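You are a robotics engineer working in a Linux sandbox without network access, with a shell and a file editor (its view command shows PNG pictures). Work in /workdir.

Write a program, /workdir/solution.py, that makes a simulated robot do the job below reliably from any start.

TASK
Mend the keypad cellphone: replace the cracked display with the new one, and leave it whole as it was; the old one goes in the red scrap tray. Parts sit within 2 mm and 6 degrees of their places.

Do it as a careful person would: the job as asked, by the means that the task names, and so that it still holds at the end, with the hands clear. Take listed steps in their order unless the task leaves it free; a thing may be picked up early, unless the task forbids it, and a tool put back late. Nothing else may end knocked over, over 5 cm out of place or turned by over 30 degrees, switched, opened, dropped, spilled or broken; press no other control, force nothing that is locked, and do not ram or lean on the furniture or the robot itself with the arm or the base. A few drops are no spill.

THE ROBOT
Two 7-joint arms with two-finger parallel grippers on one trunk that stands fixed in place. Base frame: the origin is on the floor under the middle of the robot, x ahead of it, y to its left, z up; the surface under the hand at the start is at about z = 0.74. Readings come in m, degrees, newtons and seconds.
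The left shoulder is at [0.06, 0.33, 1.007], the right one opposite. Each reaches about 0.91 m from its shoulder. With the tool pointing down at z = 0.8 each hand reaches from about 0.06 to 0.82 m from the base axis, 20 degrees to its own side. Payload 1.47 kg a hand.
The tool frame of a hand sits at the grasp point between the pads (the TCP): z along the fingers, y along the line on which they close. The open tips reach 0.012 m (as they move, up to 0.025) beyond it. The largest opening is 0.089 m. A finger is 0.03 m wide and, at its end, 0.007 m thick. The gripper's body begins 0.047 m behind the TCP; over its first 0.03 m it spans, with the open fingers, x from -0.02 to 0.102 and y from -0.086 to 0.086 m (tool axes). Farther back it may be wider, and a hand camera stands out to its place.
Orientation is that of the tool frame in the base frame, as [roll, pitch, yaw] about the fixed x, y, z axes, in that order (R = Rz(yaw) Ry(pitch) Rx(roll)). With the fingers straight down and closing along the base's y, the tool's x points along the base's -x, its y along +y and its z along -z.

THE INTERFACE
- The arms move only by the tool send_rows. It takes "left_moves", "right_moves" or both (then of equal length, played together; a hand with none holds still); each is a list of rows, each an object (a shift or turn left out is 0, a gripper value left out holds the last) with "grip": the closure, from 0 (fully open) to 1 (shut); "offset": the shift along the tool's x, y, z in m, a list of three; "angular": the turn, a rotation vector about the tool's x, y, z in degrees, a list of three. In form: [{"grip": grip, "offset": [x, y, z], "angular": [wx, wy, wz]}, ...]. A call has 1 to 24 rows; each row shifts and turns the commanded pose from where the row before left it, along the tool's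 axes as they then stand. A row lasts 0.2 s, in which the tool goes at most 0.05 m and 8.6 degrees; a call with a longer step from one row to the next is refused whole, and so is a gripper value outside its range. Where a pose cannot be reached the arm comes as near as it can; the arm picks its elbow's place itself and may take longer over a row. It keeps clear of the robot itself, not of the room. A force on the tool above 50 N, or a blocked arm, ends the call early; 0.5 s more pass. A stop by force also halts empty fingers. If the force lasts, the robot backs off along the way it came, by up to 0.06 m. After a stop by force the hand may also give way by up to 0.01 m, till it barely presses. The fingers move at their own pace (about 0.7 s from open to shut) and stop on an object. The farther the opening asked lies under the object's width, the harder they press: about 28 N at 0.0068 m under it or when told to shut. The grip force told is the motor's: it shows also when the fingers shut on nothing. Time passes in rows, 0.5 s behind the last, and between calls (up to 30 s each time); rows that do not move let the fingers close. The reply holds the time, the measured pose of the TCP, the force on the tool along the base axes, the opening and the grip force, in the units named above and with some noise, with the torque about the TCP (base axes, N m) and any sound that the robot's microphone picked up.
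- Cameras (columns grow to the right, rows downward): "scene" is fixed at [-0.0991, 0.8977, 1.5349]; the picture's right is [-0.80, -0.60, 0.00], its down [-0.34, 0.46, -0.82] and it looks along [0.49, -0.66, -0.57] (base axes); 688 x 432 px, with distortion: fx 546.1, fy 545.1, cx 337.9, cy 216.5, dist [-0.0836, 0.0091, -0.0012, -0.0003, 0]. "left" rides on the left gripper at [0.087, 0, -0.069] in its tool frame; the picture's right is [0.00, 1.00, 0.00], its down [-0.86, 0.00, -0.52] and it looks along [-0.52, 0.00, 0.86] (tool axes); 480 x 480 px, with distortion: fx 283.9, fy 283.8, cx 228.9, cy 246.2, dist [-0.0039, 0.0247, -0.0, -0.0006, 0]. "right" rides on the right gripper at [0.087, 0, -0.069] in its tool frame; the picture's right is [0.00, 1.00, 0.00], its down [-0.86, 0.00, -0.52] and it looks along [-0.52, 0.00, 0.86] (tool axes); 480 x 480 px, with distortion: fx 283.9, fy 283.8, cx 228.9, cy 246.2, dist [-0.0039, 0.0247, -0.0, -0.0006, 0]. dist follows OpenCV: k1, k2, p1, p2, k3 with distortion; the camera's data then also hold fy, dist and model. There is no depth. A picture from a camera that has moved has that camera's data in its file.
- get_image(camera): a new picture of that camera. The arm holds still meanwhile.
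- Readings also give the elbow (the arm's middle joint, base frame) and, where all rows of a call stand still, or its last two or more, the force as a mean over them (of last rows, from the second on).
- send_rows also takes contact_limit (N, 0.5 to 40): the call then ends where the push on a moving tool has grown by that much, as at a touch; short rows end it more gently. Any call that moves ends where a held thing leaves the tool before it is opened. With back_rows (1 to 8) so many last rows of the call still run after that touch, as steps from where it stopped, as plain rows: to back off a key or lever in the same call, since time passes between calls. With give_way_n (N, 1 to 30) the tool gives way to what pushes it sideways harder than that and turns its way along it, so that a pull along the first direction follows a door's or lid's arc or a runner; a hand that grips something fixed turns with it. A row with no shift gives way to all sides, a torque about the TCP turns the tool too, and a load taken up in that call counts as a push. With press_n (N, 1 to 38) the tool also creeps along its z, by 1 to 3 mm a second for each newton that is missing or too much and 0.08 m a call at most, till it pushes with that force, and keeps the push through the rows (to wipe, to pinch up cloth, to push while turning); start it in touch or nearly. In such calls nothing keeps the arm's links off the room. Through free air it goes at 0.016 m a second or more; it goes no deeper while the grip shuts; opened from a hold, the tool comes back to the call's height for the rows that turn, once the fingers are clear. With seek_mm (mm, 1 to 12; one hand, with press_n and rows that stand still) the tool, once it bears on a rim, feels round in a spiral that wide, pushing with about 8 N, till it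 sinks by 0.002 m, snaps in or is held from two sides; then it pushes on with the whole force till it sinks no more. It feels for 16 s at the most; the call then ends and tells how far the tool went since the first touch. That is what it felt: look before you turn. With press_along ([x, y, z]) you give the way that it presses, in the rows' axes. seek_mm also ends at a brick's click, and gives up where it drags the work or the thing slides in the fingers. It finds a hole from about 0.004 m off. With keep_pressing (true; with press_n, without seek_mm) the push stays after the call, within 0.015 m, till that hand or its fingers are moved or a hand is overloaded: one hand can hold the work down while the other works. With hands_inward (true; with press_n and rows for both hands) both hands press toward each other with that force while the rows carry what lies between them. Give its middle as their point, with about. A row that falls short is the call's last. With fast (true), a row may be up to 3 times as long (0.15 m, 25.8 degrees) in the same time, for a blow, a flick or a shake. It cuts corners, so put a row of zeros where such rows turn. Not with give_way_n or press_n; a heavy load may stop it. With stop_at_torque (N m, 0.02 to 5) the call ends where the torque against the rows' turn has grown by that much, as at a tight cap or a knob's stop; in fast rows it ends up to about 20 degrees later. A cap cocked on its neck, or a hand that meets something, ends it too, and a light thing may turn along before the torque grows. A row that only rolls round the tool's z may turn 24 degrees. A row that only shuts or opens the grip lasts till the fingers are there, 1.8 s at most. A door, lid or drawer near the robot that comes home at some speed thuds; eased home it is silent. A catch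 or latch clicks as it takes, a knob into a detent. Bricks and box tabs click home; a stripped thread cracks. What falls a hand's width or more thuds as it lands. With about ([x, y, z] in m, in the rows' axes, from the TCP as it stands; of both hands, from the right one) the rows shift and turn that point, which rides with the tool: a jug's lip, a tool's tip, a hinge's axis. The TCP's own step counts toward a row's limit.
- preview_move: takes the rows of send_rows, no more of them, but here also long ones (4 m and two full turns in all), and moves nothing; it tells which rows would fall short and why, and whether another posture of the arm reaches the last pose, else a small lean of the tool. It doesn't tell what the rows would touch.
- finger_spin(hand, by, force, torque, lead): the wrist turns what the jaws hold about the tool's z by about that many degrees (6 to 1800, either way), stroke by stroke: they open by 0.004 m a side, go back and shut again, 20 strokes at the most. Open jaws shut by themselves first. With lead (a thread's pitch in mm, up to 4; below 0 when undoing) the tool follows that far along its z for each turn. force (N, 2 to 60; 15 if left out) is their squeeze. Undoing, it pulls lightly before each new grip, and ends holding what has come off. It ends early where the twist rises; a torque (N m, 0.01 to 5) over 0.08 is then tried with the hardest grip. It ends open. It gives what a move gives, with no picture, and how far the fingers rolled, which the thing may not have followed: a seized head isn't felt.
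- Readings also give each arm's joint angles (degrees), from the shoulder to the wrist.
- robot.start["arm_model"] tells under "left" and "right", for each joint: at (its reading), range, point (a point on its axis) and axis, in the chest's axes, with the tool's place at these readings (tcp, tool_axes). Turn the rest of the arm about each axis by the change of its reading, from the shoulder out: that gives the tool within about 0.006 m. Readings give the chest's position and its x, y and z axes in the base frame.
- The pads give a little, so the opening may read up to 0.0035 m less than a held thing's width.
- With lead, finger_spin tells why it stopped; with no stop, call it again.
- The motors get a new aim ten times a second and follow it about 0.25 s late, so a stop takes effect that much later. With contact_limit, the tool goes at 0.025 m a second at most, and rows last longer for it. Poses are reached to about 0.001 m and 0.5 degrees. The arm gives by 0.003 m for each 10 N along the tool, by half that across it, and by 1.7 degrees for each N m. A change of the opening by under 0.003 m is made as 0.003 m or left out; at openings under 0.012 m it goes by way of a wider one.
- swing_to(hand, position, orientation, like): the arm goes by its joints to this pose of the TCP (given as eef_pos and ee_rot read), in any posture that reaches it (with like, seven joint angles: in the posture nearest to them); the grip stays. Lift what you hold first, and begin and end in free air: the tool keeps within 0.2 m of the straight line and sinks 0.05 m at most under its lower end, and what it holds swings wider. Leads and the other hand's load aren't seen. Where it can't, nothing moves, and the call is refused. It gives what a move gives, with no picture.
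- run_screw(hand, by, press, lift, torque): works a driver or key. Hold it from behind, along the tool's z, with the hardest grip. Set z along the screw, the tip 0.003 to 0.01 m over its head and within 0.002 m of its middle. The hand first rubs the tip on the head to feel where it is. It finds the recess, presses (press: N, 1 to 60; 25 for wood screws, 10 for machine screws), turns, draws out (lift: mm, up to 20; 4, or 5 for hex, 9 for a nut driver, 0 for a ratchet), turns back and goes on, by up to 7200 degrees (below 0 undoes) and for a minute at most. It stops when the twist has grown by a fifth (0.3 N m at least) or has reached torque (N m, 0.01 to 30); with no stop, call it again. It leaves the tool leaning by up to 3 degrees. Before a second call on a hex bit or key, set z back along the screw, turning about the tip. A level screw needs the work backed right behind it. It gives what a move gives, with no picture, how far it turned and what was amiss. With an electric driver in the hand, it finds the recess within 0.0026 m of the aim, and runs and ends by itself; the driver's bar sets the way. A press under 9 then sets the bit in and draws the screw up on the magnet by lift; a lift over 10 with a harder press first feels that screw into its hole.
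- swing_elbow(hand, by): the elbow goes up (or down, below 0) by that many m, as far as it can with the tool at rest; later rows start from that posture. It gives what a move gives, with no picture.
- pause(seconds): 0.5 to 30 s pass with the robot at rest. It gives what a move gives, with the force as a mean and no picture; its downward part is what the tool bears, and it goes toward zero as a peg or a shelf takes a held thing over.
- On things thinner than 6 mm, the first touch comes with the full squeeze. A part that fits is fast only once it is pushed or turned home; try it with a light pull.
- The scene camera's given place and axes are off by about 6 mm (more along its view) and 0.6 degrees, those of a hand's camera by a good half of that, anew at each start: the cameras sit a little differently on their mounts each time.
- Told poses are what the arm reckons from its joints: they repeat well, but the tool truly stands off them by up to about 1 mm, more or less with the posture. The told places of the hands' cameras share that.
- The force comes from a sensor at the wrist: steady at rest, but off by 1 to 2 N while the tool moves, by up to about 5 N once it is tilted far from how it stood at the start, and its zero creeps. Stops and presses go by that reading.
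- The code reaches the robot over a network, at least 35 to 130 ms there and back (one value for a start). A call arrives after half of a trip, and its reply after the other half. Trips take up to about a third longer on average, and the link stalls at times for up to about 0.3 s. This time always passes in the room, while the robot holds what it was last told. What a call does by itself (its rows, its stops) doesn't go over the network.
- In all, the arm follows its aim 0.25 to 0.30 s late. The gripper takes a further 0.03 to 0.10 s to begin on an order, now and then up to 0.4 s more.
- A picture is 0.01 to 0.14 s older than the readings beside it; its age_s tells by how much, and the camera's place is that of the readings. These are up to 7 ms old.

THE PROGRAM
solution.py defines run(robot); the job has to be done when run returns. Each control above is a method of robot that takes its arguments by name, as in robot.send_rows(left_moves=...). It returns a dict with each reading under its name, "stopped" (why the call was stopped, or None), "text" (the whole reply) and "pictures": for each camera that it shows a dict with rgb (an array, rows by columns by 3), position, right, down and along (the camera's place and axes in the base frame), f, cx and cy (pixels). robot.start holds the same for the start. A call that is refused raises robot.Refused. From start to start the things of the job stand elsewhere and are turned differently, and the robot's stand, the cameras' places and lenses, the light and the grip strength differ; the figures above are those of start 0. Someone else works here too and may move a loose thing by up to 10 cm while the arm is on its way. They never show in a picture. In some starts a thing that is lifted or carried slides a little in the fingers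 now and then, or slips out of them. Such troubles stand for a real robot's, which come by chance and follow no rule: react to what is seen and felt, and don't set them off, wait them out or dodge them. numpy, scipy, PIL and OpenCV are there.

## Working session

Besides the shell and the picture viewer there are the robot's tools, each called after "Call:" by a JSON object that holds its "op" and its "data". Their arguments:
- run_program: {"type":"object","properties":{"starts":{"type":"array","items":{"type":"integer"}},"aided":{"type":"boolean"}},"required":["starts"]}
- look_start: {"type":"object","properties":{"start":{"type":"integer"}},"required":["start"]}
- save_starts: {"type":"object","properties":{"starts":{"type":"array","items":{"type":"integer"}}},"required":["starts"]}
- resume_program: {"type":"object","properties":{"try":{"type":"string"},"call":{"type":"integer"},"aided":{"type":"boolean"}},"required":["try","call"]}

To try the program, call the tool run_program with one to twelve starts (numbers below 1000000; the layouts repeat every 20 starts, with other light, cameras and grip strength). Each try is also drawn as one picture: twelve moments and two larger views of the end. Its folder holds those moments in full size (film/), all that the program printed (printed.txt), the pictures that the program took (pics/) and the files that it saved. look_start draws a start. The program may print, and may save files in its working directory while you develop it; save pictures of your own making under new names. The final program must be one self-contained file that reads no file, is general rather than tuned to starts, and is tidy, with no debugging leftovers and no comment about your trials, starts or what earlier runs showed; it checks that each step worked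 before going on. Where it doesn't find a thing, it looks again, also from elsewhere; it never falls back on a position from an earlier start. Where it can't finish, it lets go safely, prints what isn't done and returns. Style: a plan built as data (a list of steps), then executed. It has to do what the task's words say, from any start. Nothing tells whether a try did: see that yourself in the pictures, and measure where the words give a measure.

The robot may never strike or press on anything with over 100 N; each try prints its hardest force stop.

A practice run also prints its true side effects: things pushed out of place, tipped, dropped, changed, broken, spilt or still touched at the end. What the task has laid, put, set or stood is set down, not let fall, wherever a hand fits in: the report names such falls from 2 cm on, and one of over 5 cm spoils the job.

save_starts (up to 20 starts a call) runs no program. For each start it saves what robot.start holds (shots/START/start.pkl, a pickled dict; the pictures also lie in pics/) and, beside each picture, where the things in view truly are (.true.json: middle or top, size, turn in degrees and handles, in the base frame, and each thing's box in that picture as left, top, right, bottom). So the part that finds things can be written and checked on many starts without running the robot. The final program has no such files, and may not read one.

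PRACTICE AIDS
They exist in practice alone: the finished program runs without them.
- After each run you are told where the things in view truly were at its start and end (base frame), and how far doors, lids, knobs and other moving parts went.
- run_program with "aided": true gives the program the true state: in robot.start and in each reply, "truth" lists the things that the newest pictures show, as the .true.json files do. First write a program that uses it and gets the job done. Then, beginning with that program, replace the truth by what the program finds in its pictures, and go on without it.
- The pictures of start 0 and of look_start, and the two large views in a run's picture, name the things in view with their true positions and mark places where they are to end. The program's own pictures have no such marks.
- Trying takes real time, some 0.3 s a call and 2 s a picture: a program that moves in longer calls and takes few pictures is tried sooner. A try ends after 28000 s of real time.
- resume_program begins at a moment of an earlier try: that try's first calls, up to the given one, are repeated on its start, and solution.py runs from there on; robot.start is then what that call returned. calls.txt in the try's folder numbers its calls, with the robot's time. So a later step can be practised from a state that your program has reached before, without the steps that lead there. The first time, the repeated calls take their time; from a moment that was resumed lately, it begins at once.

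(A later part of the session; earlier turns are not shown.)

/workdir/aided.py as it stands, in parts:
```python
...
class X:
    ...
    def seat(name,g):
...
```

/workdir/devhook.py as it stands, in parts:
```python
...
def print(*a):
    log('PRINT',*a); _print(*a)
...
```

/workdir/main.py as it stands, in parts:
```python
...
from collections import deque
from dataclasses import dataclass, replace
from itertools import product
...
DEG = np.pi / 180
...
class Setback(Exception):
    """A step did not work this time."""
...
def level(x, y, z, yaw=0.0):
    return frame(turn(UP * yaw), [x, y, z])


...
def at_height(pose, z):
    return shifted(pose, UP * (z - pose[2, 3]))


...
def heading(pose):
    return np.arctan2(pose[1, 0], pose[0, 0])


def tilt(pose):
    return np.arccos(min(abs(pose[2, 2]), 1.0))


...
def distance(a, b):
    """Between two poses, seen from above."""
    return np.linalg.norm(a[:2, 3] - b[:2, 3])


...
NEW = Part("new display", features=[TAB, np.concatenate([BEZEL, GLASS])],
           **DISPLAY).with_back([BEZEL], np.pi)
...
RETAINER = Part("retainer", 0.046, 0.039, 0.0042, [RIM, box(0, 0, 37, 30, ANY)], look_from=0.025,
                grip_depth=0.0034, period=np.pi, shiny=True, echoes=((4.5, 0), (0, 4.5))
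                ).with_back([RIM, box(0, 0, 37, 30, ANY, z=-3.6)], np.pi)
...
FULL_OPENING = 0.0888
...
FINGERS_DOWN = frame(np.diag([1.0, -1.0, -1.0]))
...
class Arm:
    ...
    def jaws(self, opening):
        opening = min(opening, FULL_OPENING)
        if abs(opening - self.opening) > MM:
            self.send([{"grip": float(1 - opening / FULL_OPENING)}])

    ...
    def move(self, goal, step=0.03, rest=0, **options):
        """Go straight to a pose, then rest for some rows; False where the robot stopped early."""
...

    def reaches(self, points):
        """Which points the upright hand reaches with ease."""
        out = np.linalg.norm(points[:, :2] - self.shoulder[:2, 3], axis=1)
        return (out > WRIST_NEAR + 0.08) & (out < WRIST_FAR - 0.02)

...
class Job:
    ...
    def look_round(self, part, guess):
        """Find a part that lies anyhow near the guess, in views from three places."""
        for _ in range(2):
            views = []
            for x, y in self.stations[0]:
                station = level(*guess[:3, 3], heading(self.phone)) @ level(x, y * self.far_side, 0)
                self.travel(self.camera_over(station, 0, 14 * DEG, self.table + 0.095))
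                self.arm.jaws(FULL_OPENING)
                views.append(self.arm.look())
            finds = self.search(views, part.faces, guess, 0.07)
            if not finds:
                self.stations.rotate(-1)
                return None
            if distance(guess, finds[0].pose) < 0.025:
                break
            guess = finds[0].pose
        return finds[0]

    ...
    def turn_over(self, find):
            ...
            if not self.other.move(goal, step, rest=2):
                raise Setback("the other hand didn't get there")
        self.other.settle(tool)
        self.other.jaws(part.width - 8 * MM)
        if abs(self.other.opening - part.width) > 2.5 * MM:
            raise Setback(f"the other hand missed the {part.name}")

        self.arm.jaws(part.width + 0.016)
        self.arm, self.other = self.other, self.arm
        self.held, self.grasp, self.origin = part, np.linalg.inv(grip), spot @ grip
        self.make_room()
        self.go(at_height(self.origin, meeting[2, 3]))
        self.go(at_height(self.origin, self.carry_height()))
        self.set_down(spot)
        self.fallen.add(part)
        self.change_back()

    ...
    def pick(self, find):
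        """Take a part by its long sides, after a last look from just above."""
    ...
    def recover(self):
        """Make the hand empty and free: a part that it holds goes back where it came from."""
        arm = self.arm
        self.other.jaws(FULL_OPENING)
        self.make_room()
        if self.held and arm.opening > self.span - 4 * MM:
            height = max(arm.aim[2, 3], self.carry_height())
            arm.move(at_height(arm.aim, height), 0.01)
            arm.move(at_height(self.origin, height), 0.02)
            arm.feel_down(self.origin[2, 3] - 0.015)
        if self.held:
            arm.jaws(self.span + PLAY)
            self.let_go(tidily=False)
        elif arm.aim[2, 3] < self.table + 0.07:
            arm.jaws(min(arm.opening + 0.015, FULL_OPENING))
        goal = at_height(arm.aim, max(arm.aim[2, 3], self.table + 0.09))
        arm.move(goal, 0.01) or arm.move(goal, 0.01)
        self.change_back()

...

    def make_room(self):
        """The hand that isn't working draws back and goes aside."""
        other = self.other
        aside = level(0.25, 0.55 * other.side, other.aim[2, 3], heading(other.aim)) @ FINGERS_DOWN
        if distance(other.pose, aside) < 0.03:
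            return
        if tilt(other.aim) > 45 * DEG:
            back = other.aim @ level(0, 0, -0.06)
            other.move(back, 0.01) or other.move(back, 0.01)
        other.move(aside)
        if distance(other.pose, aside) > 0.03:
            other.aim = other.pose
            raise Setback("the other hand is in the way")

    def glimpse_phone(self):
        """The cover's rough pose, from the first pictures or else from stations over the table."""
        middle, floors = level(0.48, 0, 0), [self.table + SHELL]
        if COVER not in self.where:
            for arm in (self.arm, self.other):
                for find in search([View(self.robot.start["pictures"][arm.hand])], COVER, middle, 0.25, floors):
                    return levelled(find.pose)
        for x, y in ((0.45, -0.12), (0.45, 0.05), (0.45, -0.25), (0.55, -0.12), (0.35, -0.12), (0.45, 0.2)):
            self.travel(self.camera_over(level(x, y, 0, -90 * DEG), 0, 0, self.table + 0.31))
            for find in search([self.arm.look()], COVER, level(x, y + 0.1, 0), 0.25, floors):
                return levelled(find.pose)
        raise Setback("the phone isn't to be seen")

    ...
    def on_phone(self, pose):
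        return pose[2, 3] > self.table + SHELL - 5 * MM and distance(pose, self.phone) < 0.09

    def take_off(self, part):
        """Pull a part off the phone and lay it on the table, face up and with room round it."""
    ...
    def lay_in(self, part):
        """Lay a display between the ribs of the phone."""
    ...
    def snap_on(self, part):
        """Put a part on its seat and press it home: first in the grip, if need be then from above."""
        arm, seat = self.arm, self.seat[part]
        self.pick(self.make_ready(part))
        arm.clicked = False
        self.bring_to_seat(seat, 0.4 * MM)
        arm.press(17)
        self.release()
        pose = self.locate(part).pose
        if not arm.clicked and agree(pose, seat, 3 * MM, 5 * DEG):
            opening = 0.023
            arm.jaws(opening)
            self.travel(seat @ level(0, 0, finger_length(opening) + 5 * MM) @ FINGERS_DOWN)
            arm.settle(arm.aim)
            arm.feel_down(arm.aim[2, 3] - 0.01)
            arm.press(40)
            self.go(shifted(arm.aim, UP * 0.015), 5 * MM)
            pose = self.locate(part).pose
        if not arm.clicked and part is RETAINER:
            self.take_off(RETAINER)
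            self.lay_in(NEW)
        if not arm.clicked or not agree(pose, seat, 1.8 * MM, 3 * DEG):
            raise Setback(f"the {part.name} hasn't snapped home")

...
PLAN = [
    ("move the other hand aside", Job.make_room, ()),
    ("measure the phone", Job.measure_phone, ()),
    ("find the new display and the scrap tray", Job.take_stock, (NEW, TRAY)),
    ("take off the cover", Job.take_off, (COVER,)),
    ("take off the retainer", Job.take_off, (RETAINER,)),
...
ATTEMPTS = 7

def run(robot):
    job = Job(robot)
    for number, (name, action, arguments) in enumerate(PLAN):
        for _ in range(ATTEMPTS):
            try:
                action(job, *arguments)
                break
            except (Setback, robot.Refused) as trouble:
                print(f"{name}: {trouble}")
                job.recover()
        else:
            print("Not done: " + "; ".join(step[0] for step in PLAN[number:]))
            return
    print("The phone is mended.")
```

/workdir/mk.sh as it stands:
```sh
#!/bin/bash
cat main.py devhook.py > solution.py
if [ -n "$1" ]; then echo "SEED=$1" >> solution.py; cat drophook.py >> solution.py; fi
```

View /workdir/my/m.png

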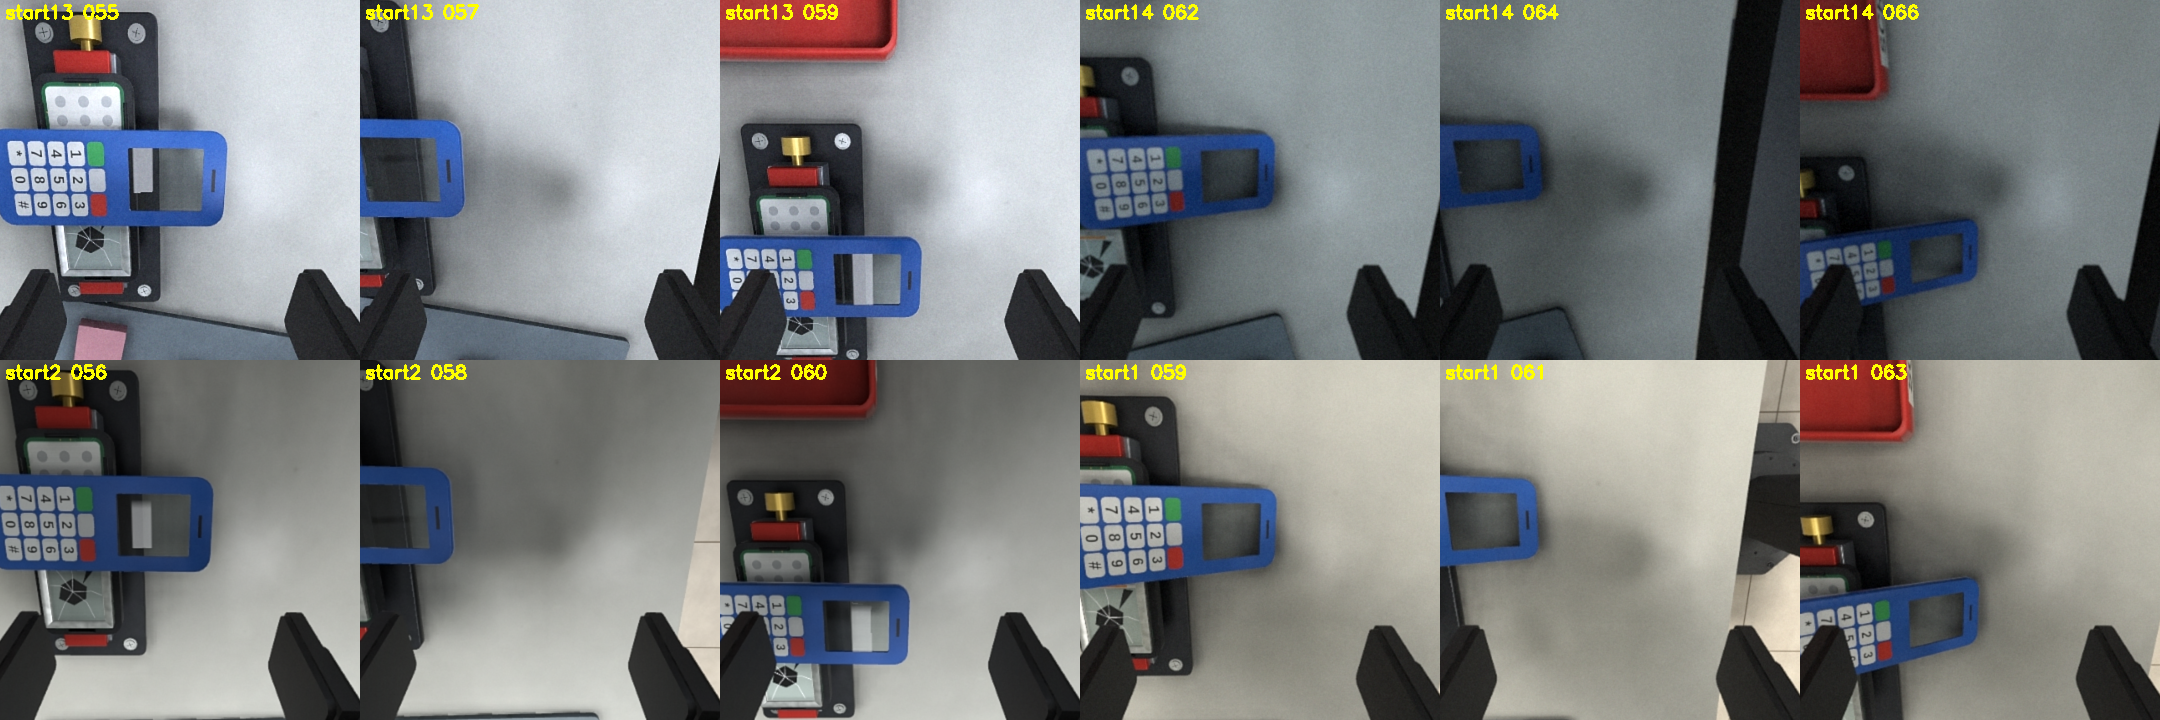

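```bash
cd /workdir && cat > edit5.py <<'EOF'
s=open('main.py').read()
def cut(a,b,new):
    global s
    i=s.index(a); j=s.index(b,i) if b else len(s); s=s[:i]+new+s[j:]
def rep(a,b):
    global s
    assert s.count(a)==1,(s.count(a),a)
    s=s.replace(a,b)
rep("14 * DEG, self.table + 0.095))","14 * DEG, self.table + 0.07 + 0.6 * part.length))")
rep('''        self.other.jaws(FULL_OPENING)
        self.make_room()
        if self.held and''','''        self.other.jaws(FULL_OPENING)
        self.other.step_aside()
        if self.held and''')
rep('''            self.arm, self.other = self.other, self.arm
        self.make_room()
''','''            self.arm, self.other = self.other, self.arm
            self.other.step_aside()
''')
cut("    def make_room(self):","    def glimpse_phone",'''    def make_room(self):
        if not self.other.step_aside():
            raise Setback("the other hand is in the way")

''')
rep('''    def reaches(self, points):''','''    def step_aside(self):
        """Draw back and go out of the other arm's way; whether that worked."""
        aside = level(0.25, 0.55 * self.side, self.aim[2, 3], heading(self.aim)) @ FINGERS_DOWN
        if distance(self.pose, aside) > 0.03:
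            if tilt(self.aim) > 45 * DEG:
                self.escape(self.aim @ level(0, 0, -0.06))
            self.move(aside)
        return distance(self.pose, aside) <= 0.03

    def escape(self, goal):
        """A slow move out of a tight place, which goes on after a stop."""
        if not self.move(goal, 0.01):
            self.move(goal, 0.01)

    def reaches(self, points):''')
rep('''        goal = at_height(arm.aim, max(arm.aim[2, 3], self.table + 0.09))
        arm.move(goal, 0.01) or arm.move(goal, 0.01)
''','''        arm.escape(at_height(arm.aim, max(arm.aim[2, 3], self.table + 0.09)))
''')
rep('''        arm, seat = self.arm, self.seat[part]
        self.pick(''','''        arm, seat = self.arm, self.seat[part]
        if part is RETAINER and (part in self.fallen or self.on_phone(self.where[part])):
            self.take_off(RETAINER)     # it may have shifted the display
            self.lay_in(NEW)
        self.pick(''')
rep('''        if not arm.clicked and part is RETAINER:
            self.take_off(RETAINER)
            self.lay_in(NEW)
''','')
cut("def run(robot):",None,'''def attempt(job, name, action, arguments):
    """Try a step once; where it fails, say why and free the hands."""
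    try:
        action(job, *arguments)
        return True
    except (Setback, job.robot.Refused) as trouble:
        print(f"{name}: {trouble}")
    with suppress(job.robot.Refused):
        job.recover()
    return False


def run(robot):
    job = Job(robot)
    for number, step in enumerate(PLAN):
        if not any(attempt(job, *step) for _ in range(ATTEMPTS)):
            attempt(job, *PLAN[-1])
            print("Not done: " + "; ".join(name for name, _, _ in PLAN[number:-1]))
            return
    print("The phone is mended.")
''')
rep("from dataclasses import","from contextlib import suppress\nfrom dataclasses import")
open('main.py','w').write(s)
EOF
python3 edit5.py && python3 -c "import main" && ./mk.sh 2
```

```text
(no output)
```

Call:
{"op": "run_program", "data": {"starts": [1,3,9,12,14,16], "aided": true}}

```text
start 1: the program ran to its end; ended at 698 s after 330 calls; force stops 0; side effects: none; picture: runs/034_start1/film.png
truly, at the start (base frame, m): new display middle [0.489, 0.165, 0.755], turned -90.0 degrees; steel display retainer middle [0.558, -0.007, 0.775], turned -90.0 degrees; blue keypad cover middle [0.558, -0.033, 0.777], turned -90.0 degrees; cracked display middle [0.558, -0.007, 0.775], turned -90.0 degrees; red scrap tray top [0.563, -0.201, 0.744], turned -90.0 degrees; teal spray cap middle [0.428, 0.282, 0.758], turned 90.0 degrees; red scrap tray middle [0.563, -0.201, 0.752], turned -90.0 degrees; small parts board middle [0.561, 0.165, 0.746], turned -90.0 degrees; screen spray bottle middle [0.573, 0.28, 0.797], turned -90.0 degrees; black spray nozzle middle [0.493, 0.285, 0.748], turned 90.0 degrees; keypad cellphone leaflet middle [0.82, -0.012, 0.873], turned -100.0 degrees
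truly, at the end (base frame, m): new display middle [0.489, 0.165, 0.755], turned -90.0 degrees; steel display retainer middle [0.458, 0.007, 0.742], turned -91.0 degrees; blue keypad cover middle [0.42, -0.145, 0.744], turned 0.0 degrees; cracked display middle [0.57, -0.129, 0.755], turned -120.0 degrees; red scrap tray top [0.563, -0.201, 0.744], turned -90.0 degrees; red scrap tray middle [0.563, -0.201, 0.752], turned -90.0 degrees; keypad cellphone leaflet middle [0.82, -0.012, 0.873], turned -100.0 degrees; small parts board middle [0.561, 0.165, 0.746], turned -90.0 degrees; screen spray bottle middle [0.573, 0.28, 0.797], turned -90.0 degrees
take off the cover: the cover slipped out of the fingers
take off the retainer: the retainer slipped out of the fingers
put the cracked display in the scrap tray: the cracked display slipped out of the fingers
put the cracked display in the scrap tray: the fingers have no room round the cracked display
put the cracked display in the scrap tray: the fingers have no room round the cracked display
put the cracked display in the scrap tray: the fingers have no room round the cracked display
put the cracked display in the scrap tray: the fingers have no room round the cracked display
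put the cracked display in the scrap tray: the fingers have no room round the cracked display
put the cracked display in the scrap tray: the fingers have no room round the cracked display
Not done: put the cracked display in the scrap tray; lay in the new display; snap on the retainer; snap on the cover

start 3: the program ran to its end; ended at 823 s after 452 calls; force stops 0; side effects: none; picture: runs/034_start3/film.png
truly, at the start (base frame, m): new display middle [0.354, 0.187, 0.755], turned -93.0 degrees; steel display retainer middle [0.408, 0.043, 0.775], turned -90.0 degrees; blue keypad cover middle [0.408, 0.017, 0.777], turned -90.0 degrees; cracked display middle [0.408, 0.043, 0.775], turned -90.0 degrees; red scrap tray top [0.413, -0.151, 0.744], turned -90.0 degrees; screen spray bottle middle [0.423, 0.33, 0.797], turned -90.0 degrees; small parts board middle [0.425, 0.183, 0.746], turned -93.0 degrees; red scrap tray middle [0.413, -0.151, 0.752], turned -90.0 degrees; black spray nozzle middle [0.343, 0.335, 0.748], turned 90.0 degrees; teal spray cap middle [0.278, 0.332, 0.758], turned 90.0 degrees; keypad cellphone leaflet middle [0.664, 0.081, 0.873], turned -92.0 degrees
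truly, at the end (base frame, m): new display middle [0.377, 0.156, 0.747], turned -128.0 degrees; steel display retainer middle [0.309, 0.056, 0.742], turned -90.0 degrees; blue keypad cover middle [0.28, -0.035, 0.744], turned 0.0 degrees; cracked display middle [0.413, -0.151, 0.746], turned -90.0 degrees; red scrap tray top [0.413, -0.151, 0.744], turned -90.0 degrees; small parts board middle [0.428, 0.184, 0.746], turned -93.0 degrees; screen spray bottle middle [0.423, 0.33, 0.797], turned -90.0 degrees; black spray nozzle middle [0.343, 0.335, 0.748], turned 90.0 degrees; teal spray cap middle [0.278, 0.332, 0.758], turned 90.0 degrees; keypad cellphone leaflet middle [0.664, 0.081, 0.873], turned -92.0 degrees; red scrap tray middle [0.413, -0.151, 0.752], turned -90.0 degrees
take off the cover: the cover slipped out of the fingers
put the cracked display in the scrap tray: the cracked display slipped out of the fingers
put the cracked display in the scrap tray: the fingers met something before they were round the cracked display
put the cracked display in the scrap tray: the fingers missed the cracked display
lay in the new display: the new display slipped out of the fingers
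lay in the new display: the fingers met something before they were round the new display
lay in the new display: the fingers met something before they were round the new display
lay in the new display: the fingers met something before they were round the new display
lay in the new display: the fingers met something before they were round the new display
lay in the new display: the fingers met something before they were round the new display
lay in the new display: the fingers met something before they were round the new display
Not done: lay in the new display; snap on the retainer; snap on the cover

start 9: the program ran to its end; ended at 862 s after 408 calls; force stops 0; side effects: none; picture: runs/034_start9/film.png
truly, at the start (base frame, m): new display middle [0.34, 0.078, 0.755], turned -79.0 degrees; steel display retainer middle [0.408, -0.057, 0.775], turned -90.0 degrees; blue keypad cover middle [0.408, -0.083, 0.777], turned -90.0 degrees; cracked display middle [0.408, -0.057, 0.775], turned -90.0 degrees; red scrap tray top [0.413, -0.251, 0.744], turned -90.0 degrees; screen spray bottle middle [0.423, 0.23, 0.797], turned -90.0 degrees; small parts board middle [0.41, 0.092, 0.746], turned -79.0 degrees; red scrap tray middle [0.413, -0.251, 0.752], turned -90.0 degrees; keypad cellphone leaflet middle [0.669, -0.038, 0.873], turned -82.0 degrees; black spray nozzle middle [0.343, 0.235, 0.748], turned 90.0 degrees; teal spray cap middle [0.278, 0.232, 0.758], turned 90.0 degrees
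truly, at the end (base frame, m): new display middle [0.381, 0.015, 0.749], turned -82.0 degrees; steel display retainer middle [0.307, -0.043, 0.742], turned -90.0 degrees; blue keypad cover middle [0.278, -0.135, 0.744], turned 0.0 degrees; cracked display middle [0.413, -0.251, 0.746], turned -90.0 degrees; red scrap tray top [0.413, -0.251, 0.744], turned -90.0 degrees; small parts board middle [0.41, 0.092, 0.746], turned -79.0 degrees; screen spray bottle middle [0.423, 0.23, 0.797], turned -90.0 degrees; black spray nozzle middle [0.343, 0.235, 0.748], turned 90.0 degrees; teal spray cap middle [0.278, 0.232, 0.758], turned 90.0 degrees; keypad cellphone leaflet middle [0.669, -0.038, 0.873], turned -82.0 degrees; red scrap tray middle [0.413, -0.251, 0.752], turned -90.0 degrees
take off the cover: the cover slipped out of the fingers
take off the retainer: the retainer slipped out of the fingers
lay in the new display: the new display slipped out of the fingers
lay in the new display: the fingers met something before they were round the new display
lay in the new display: the fingers met something before they were round the new display
lay in the new display: the fingers met something before they were round the new display
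lay in the new display: the fingers met something before they were round the new display
lay in the new display: the fingers met something before they were round the new display
lay in the new display: the fingers met something before they were round the new display
Not done: lay in the new display; snap on the retainer; snap on the cover

start 12: the program ran to its end; ended at 1452 s after 769 calls; force stops 0; side effects: none; picture: runs/034_start12/film.png
truly, at the start (base frame, m): new display middle [0.337, 0.106, 0.755], turned -91.0 degrees; steel display retainer middle [0.408, -0.057, 0.775], turned -90.0 degrees; blue keypad cover middle [0.408, -0.083, 0.777], turned -90.0 degrees; cracked display middle [0.408, -0.057, 0.775], turned -90.0 degrees; red scrap tray top [0.293, -0.055, 0.744], turned -139.0 degrees; screen spray bottle middle [0.423, 0.23, 0.797], turned -90.0 degrees; small parts board middle [0.409, 0.104, 0.746], turned -91.0 degrees; black spray nozzle middle [0.343, 0.235, 0.748], turned 90.0 degrees; teal spray cap middle [0.278, 0.232, 0.758], turned 90.0 degrees; keypad cellphone leaflet middle [0.665, -0.056, 0.873], turned -94.0 degrees; red scrap tray middle [0.293, -0.055, 0.752], turned -139.0 degrees
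truly, at the end (base frame, m): new display middle [0.408, -0.057, 0.775], turned -90.0 degrees; steel display retainer middle [0.408, -0.057, 0.775], turned -90.0 degrees; blue keypad cover middle [0.408, -0.083, 0.777], turned -90.0 degrees; cracked display middle [0.292, -0.055, 0.746], turned 41.0 degrees; red scrap tray top [0.293, -0.055, 0.744], turned -139.0 degrees; red scrap tray middle [0.293, -0.055, 0.752], turned -139.0 degrees; small parts board middle [0.409, 0.104, 0.746], turned -91.0 degrees; keypad cellphone leaflet middle [0.665, -0.056, 0.873], turned -94.0 degrees; screen spray bottle middle [0.423, 0.23, 0.797], turned -90.0 degrees; black spray nozzle middle [0.343, 0.235, 0.748], turned 90.0 degrees; teal spray cap middle [0.278, 0.232, 0.758], turned 90.0 degrees
take off the cover: the cover slipped out of the fingers
take off the retainer: the retainer slipped out of the fingers
put the cracked display in the scrap tray: the cracked display slipped out of the fingers
put the cracked display in the scrap tray: the fingers missed the cracked display
lay in the new display: the new display slipped out of the fingers
snap on the retainer: the retainer slipped out of the fingers
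snap on the retainer: the retainer slipped out of the fingers
snap on the cover: the cover slipped out of the fingers
snap on the cover: the fingers met something before they were round the cover
snap on the cover: the fingers met something before they were round the cover
snap on the cover: the fingers met something before they were round the cover
snap on the cover: the fingers met something before they were round the cover
The phone is mended.

start 14: the program ran to its end; ended at 1553 s after 690 calls; force stops 0; side effects: none; picture: runs/034_start14/film.png
truly, at the start (base frame, m): new display middle [0.313, 0.22, 0.755], turned -74.0 degrees; steel display retainer middle [0.408, 0.093, 0.775], turned -90.0 degrees; blue keypad cover middle [0.408, 0.067, 0.777], turned -90.0 degrees; cracked display middle [0.408, 0.093, 0.775], turned -90.0 degrees; red scrap tray top [0.413, -0.101, 0.744], turned -90.0 degrees; red scrap tray middle [0.413, -0.101, 0.752], turned -90.0 degrees; screen spray bottle middle [0.423, 0.38, 0.797], turned -90.0 degrees; small parts board middle [0.383, 0.241, 0.746], turned -74.0 degrees; keypad cellphone leaflet middle [0.688, 0.097, 0.873], turned -96.0 degrees; black spray nozzle middle [0.343, 0.385, 0.748], turned 90.0 degrees; teal spray cap middle [0.278, 0.382, 0.758], turned 90.0 degrees
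truly, at the end (base frame, m): new display middle [0.408, 0.093, 0.775], turned -90.0 degrees; steel display retainer middle [0.408, 0.093, 0.775], turned -90.0 degrees; blue keypad cover middle [0.343, -0.004, 0.758], turned -14.0 degrees; cracked display middle [0.413, -0.084, 0.746], turned -90.0 degrees; red scrap tray top [0.413, -0.101, 0.744], turned -90.0 degrees; red scrap tray middle [0.413, -0.101, 0.752], turned -90.0 degrees; small parts board middle [0.383, 0.241, 0.746], turned -74.0 degrees; keypad cellphone leaflet middle [0.688, 0.097, 0.873], turned -96.0 degrees; screen spray bottle middle [0.423, 0.38, 0.797], turned -90.0 degrees; black spray nozzle middle [0.343, 0.385, 0.748], turned 90.0 degrees; teal spray cap middle [0.278, 0.382, 0.758], turned 90.0 degrees
take off the cover: the cover slipped out of the fingers
take off the retainer: the retainer slipped out of the fingers
put the cracked display in the scrap tray: the cracked display slipped out of the fingers
put the cracked display in the scrap tray: the fingers missed the cracked display
put the cracked display in the scrap tray: the cracked display slipped out of the fingers
snap on the retainer: the retainer slipped out of the fingers
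snap on the retainer: the fingers missed the retainer
snap on the cover: the cover slipped out of the fingers
snap on the cover: the cover slipped out of the fingers
snap on the cover: the fingers have no room round the cover
snap on the cover: the fingers have no room round the cover
snap on the cover: the fingers have no room round the cover
snap on the cover: the fingers have no room round the cover
snap on the cover: the fingers have no room round the cover
Not done: snap on the cover

start 16: the program ran to its end; ended at 326 s after 172 calls; force stops 0; side effects: none; picture: runs/034_start16/film.png
truly, at the start (base frame, m): new display middle [0.334, 0.266, 0.755], turned -103.0 degrees; steel display retainer middle [0.458, 0.093, 0.775], turned -90.0 degrees; blue keypad cover middle [0.458, 0.067, 0.777], turned -90.0 degrees; cracked display middle [0.458, 0.093, 0.775], turned -90.0 degrees; red scrap tray top [0.463, -0.101, 0.744], turned -90.0 degrees; screen spray bottle middle [0.473, 0.38, 0.797], turned -90.0 degrees; small parts board middle [0.404, 0.249, 0.746], turned -103.0 degrees; black spray nozzle middle [0.393, 0.385, 0.748], turned 90.0 degrees; teal spray cap middle [0.328, 0.382, 0.758], turned 90.0 degrees; keypad cellphone leaflet middle [0.717, 0.135, 0.873], turned -94.0 degrees; red scrap tray middle [0.463, -0.101, 0.752], turned -90.0 degrees
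truly, at the end (base frame, m): new display middle [0.334, 0.266, 0.755], turned -103.0 degrees; steel display retainer middle [0.395, 0.123, 0.742], turned -91.0 degrees; blue keypad cover middle [0.342, 0.072, 0.744], turned -1.0 degrees; cracked display middle [0.458, 0.093, 0.775], turned -90.0 degrees; red scrap tray top [0.463, -0.101, 0.744], turned -90.0 degrees; small parts board middle [0.404, 0.249, 0.746], turned -103.0 degrees; red scrap tray middle [0.463, -0.101, 0.752], turned -90.0 degrees; screen spray bottle middle [0.473, 0.38, 0.797], turned -90.0 degrees; teal spray cap middle [0.328, 0.382, 0.758], turned 90.0 degrees; black spray nozzle middle [0.393, 0.385, 0.748], turned 90.0 degrees; keypad cellphone leaflet middle [0.717, 0.135, 0.873], turned -94.0 degrees
take off the cover: the cover slipped out of the fingers
take off the retainer: the retainer slipped out of the fingers
take off the retainer: the fingers have no room round the retainer
take off the retainer: the fingers have no room round the retainer
take off the retainer: the fingers have no room round the retainer
take off the retainer: the fingers have no room round the retainer
take off the retainer: the fingers have no room round the retainer
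take off the retainer: the fingers have no room round the retainer
Not done: take off the retainer; put the cracked display in the scrap tray; lay in the new display; snap on the retainer; snap on the cover
```

```bash
cd /workdir && f(){ echo "=== $1"; awk '/DEVDROP/{buf=""} {buf=buf"\n"$0} END{print buf}' runs/034_start$1/log.txt | grep -E "DEVDROP|clear|pick |feel True" | cut -c1-110 | head -$2; }; f 3 13; f 9 13; f 12 14; f 1 2; f 14 7; for s in 3 12 14; do grep -B5 "fingers missed" runs/034_start$s/log.txt | grep -E "clear|pick |feel|gripped|missed" | cut -c1-120; done
```

```text
=== 3
DEVDROP new display f0.19 [-142.  -38.   12.  -32.] tilt 18
   pick new display  [371.44 160.19 753.55] y-121.42 t17.8
   feel True z 779.2 to 776.6 [-0.1  0.   0.3]
   pick new display  [373.07 158.3  752.51] y-125.11 t15.8
   feel True z 778.6 to 776.0 [0.  0.  0.1]
   clear new display  at [-139.  -33.    9.  -38.] tilt 1
   clear grip span 33 tool in part [ 0.  0. -9.  0.  0. -0.] hand tilt 0 yaw -128
   feel True z 777.2 to 765.0 [0.1 0.1 0.7]
   clear new display  at [-139.  -33.    9.  -39.] tilt 1
   clear grip span 40 tool in part [ 0. -0. -9.  0.  0. 90.] hand tilt 0 yaw -38
   feel True z 768.6 to 764.1 [-0.8  0.7  3.1]
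   clear new display  at [-139.  -33.    9.  -38.] tilt 1
   clear grip span 33 tool in part [ 8.  0. -9.  0.  0.  0.] hand tilt 0 yaw -128
=== 9
DEVDROP new display f0.49 [-99. -27.  10.   8.] tilt 6
   clear new display  at [-100.  -27.   11.    8.] tilt 6
   clear grip span 33 tool in part [-6.  0. -8. -0.  6.  0.] hand tilt 0 yaw -81
   feel True z 768.9 to 765.9 [0.  0.2 0.1]
   clear new display  at [-99. -27.  11.   8.] tilt 6
   clear grip span 33 tool in part [-14.   0.  -8.  -0.   6.   0.] hand tilt 0 yaw -82
   feel True z 769.0 to 765.0 [0.1 0.4 0. ]
   clear new display  at [-99. -27.  11.   8.] tilt 5
   clear grip span 40 tool in part [  0. -11.  -6.  -0.   0.  90.] hand tilt 5 yaw 8
   feel True z 770.4 to 768.5 [ 0.3  0.7 -0.3]
   clear new display  at [-99. -27.  11.   8.] tilt 6
   clear grip span 33 tool in part [ -3.   0.  -4.  -0. -22.   0.] hand tilt 28 yaw -82
   feel True z 772.8 to 768.2 [-0.2  0.3  0.6]
=== 12
DEVDROP cover f0.81 [ 22. -24.  38.  89.] tilt 0
   pick cover  [ 384.49 -105.56  779.39] y-1.41 t0.0
   feel True z 799.2 to 797.3 [ 0.6  2.  -0.5]
   pick cover  [ 384.31 -105.72  779.47] y-1.36 t0.0
   feel True z 799.6 to 797.4 [ 0.1  1.9 -0.3]
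   clear cover  at [ 22. -24.  40.  89.] tilt 0
   clear grip span 47 tool in part [-7.  0. -8.  0.  0.  0.] hand tilt 0 yaw -1
   feel True z 799.5 to 794.6 [ 0.   2.1 -0.1]
   clear cover  at [ 22. -24.  40.  89.] tilt 0
   clear grip span 47 tool in part [ 7.  0. -8.  0.  0.  0.] hand tilt 0 yaw -1
   feel True z 799.4 to 794.6 [ 0.7  2.  -0.3]
   clear cover  at [ 22. -23.  40.  89.] tilt 0
   clear grip span 47 tool in part [-15.   0.  -8.   0.   0.   0.] hand tilt 0 yaw -1
   feel True z 794.7 to 794.6 [-0.2  2.1 -0.2]
=== 1
DEVDROP cracked display f0.83 [ 96.  12.  16. -30.] tilt 36
   clear cracked display  at [ 97.  13.  16. -30.] tilt 37
=== 14
DEVDROP cover f0.71 [ 36. -47.  28.  91.] tilt 19
   clear cover  at [ 36. -47.  29.  91.] tilt 23
   clear grip span 47 tool in part [ -2.   0. -10.   0.   7.  -0.] hand tilt 16 yaw 2
   feel True z 766.9 to 758.4 [0.5 0.1 0.3]
   pick cover  [270.52 -64.68 747.18] y2.95 t0.0
   clear cover  at [ 73. -65.  21.  76.] tilt 43
   clear cover  at [ 73. -65.  21.  76.] tilt 43
   pick cracked display  [411.18 -11.08 776.22] y-87.36 t0.0
   feel True z 802.1 to 800.7 [0.1 0.  0.6]
PRINT put the cracked display in the scrap tray: the fingers missed the cracked display
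   pick cracked display back [ 408.08 -105.73  775.83] y-90.14 t0.0
   feel False z 797.0 to 797.4 [ 0.2  0.6 -0.4]
   gripped 0.0411 [ 408.1 -123.6  797.5] y-89.90 t0.3 [0.4 0.7 0.6]
PRINT put the cracked display in the scrap tray: the fingers missed the cracked display
   pick cracked display  [411.33  22.74 778.76] y-89.35 t5.4
   feel True z 804.3 to 803.4 [0.1 0.2 0.5]
PRINT put the cracked display in the scrap tray: the fingers missed the cracked display
   clear retainer back at [-27. -66.   4.   6.] tilt 0
   clear grip span 46 tool in part [ 0.  0. -5.  0.  0. 90.] hand tilt 0 yaw 6
   feel True z 763.0 to 762.7 [0.7 0.3 0.5]
PRINT snap on the retainer: the fingers missed the retainer
```

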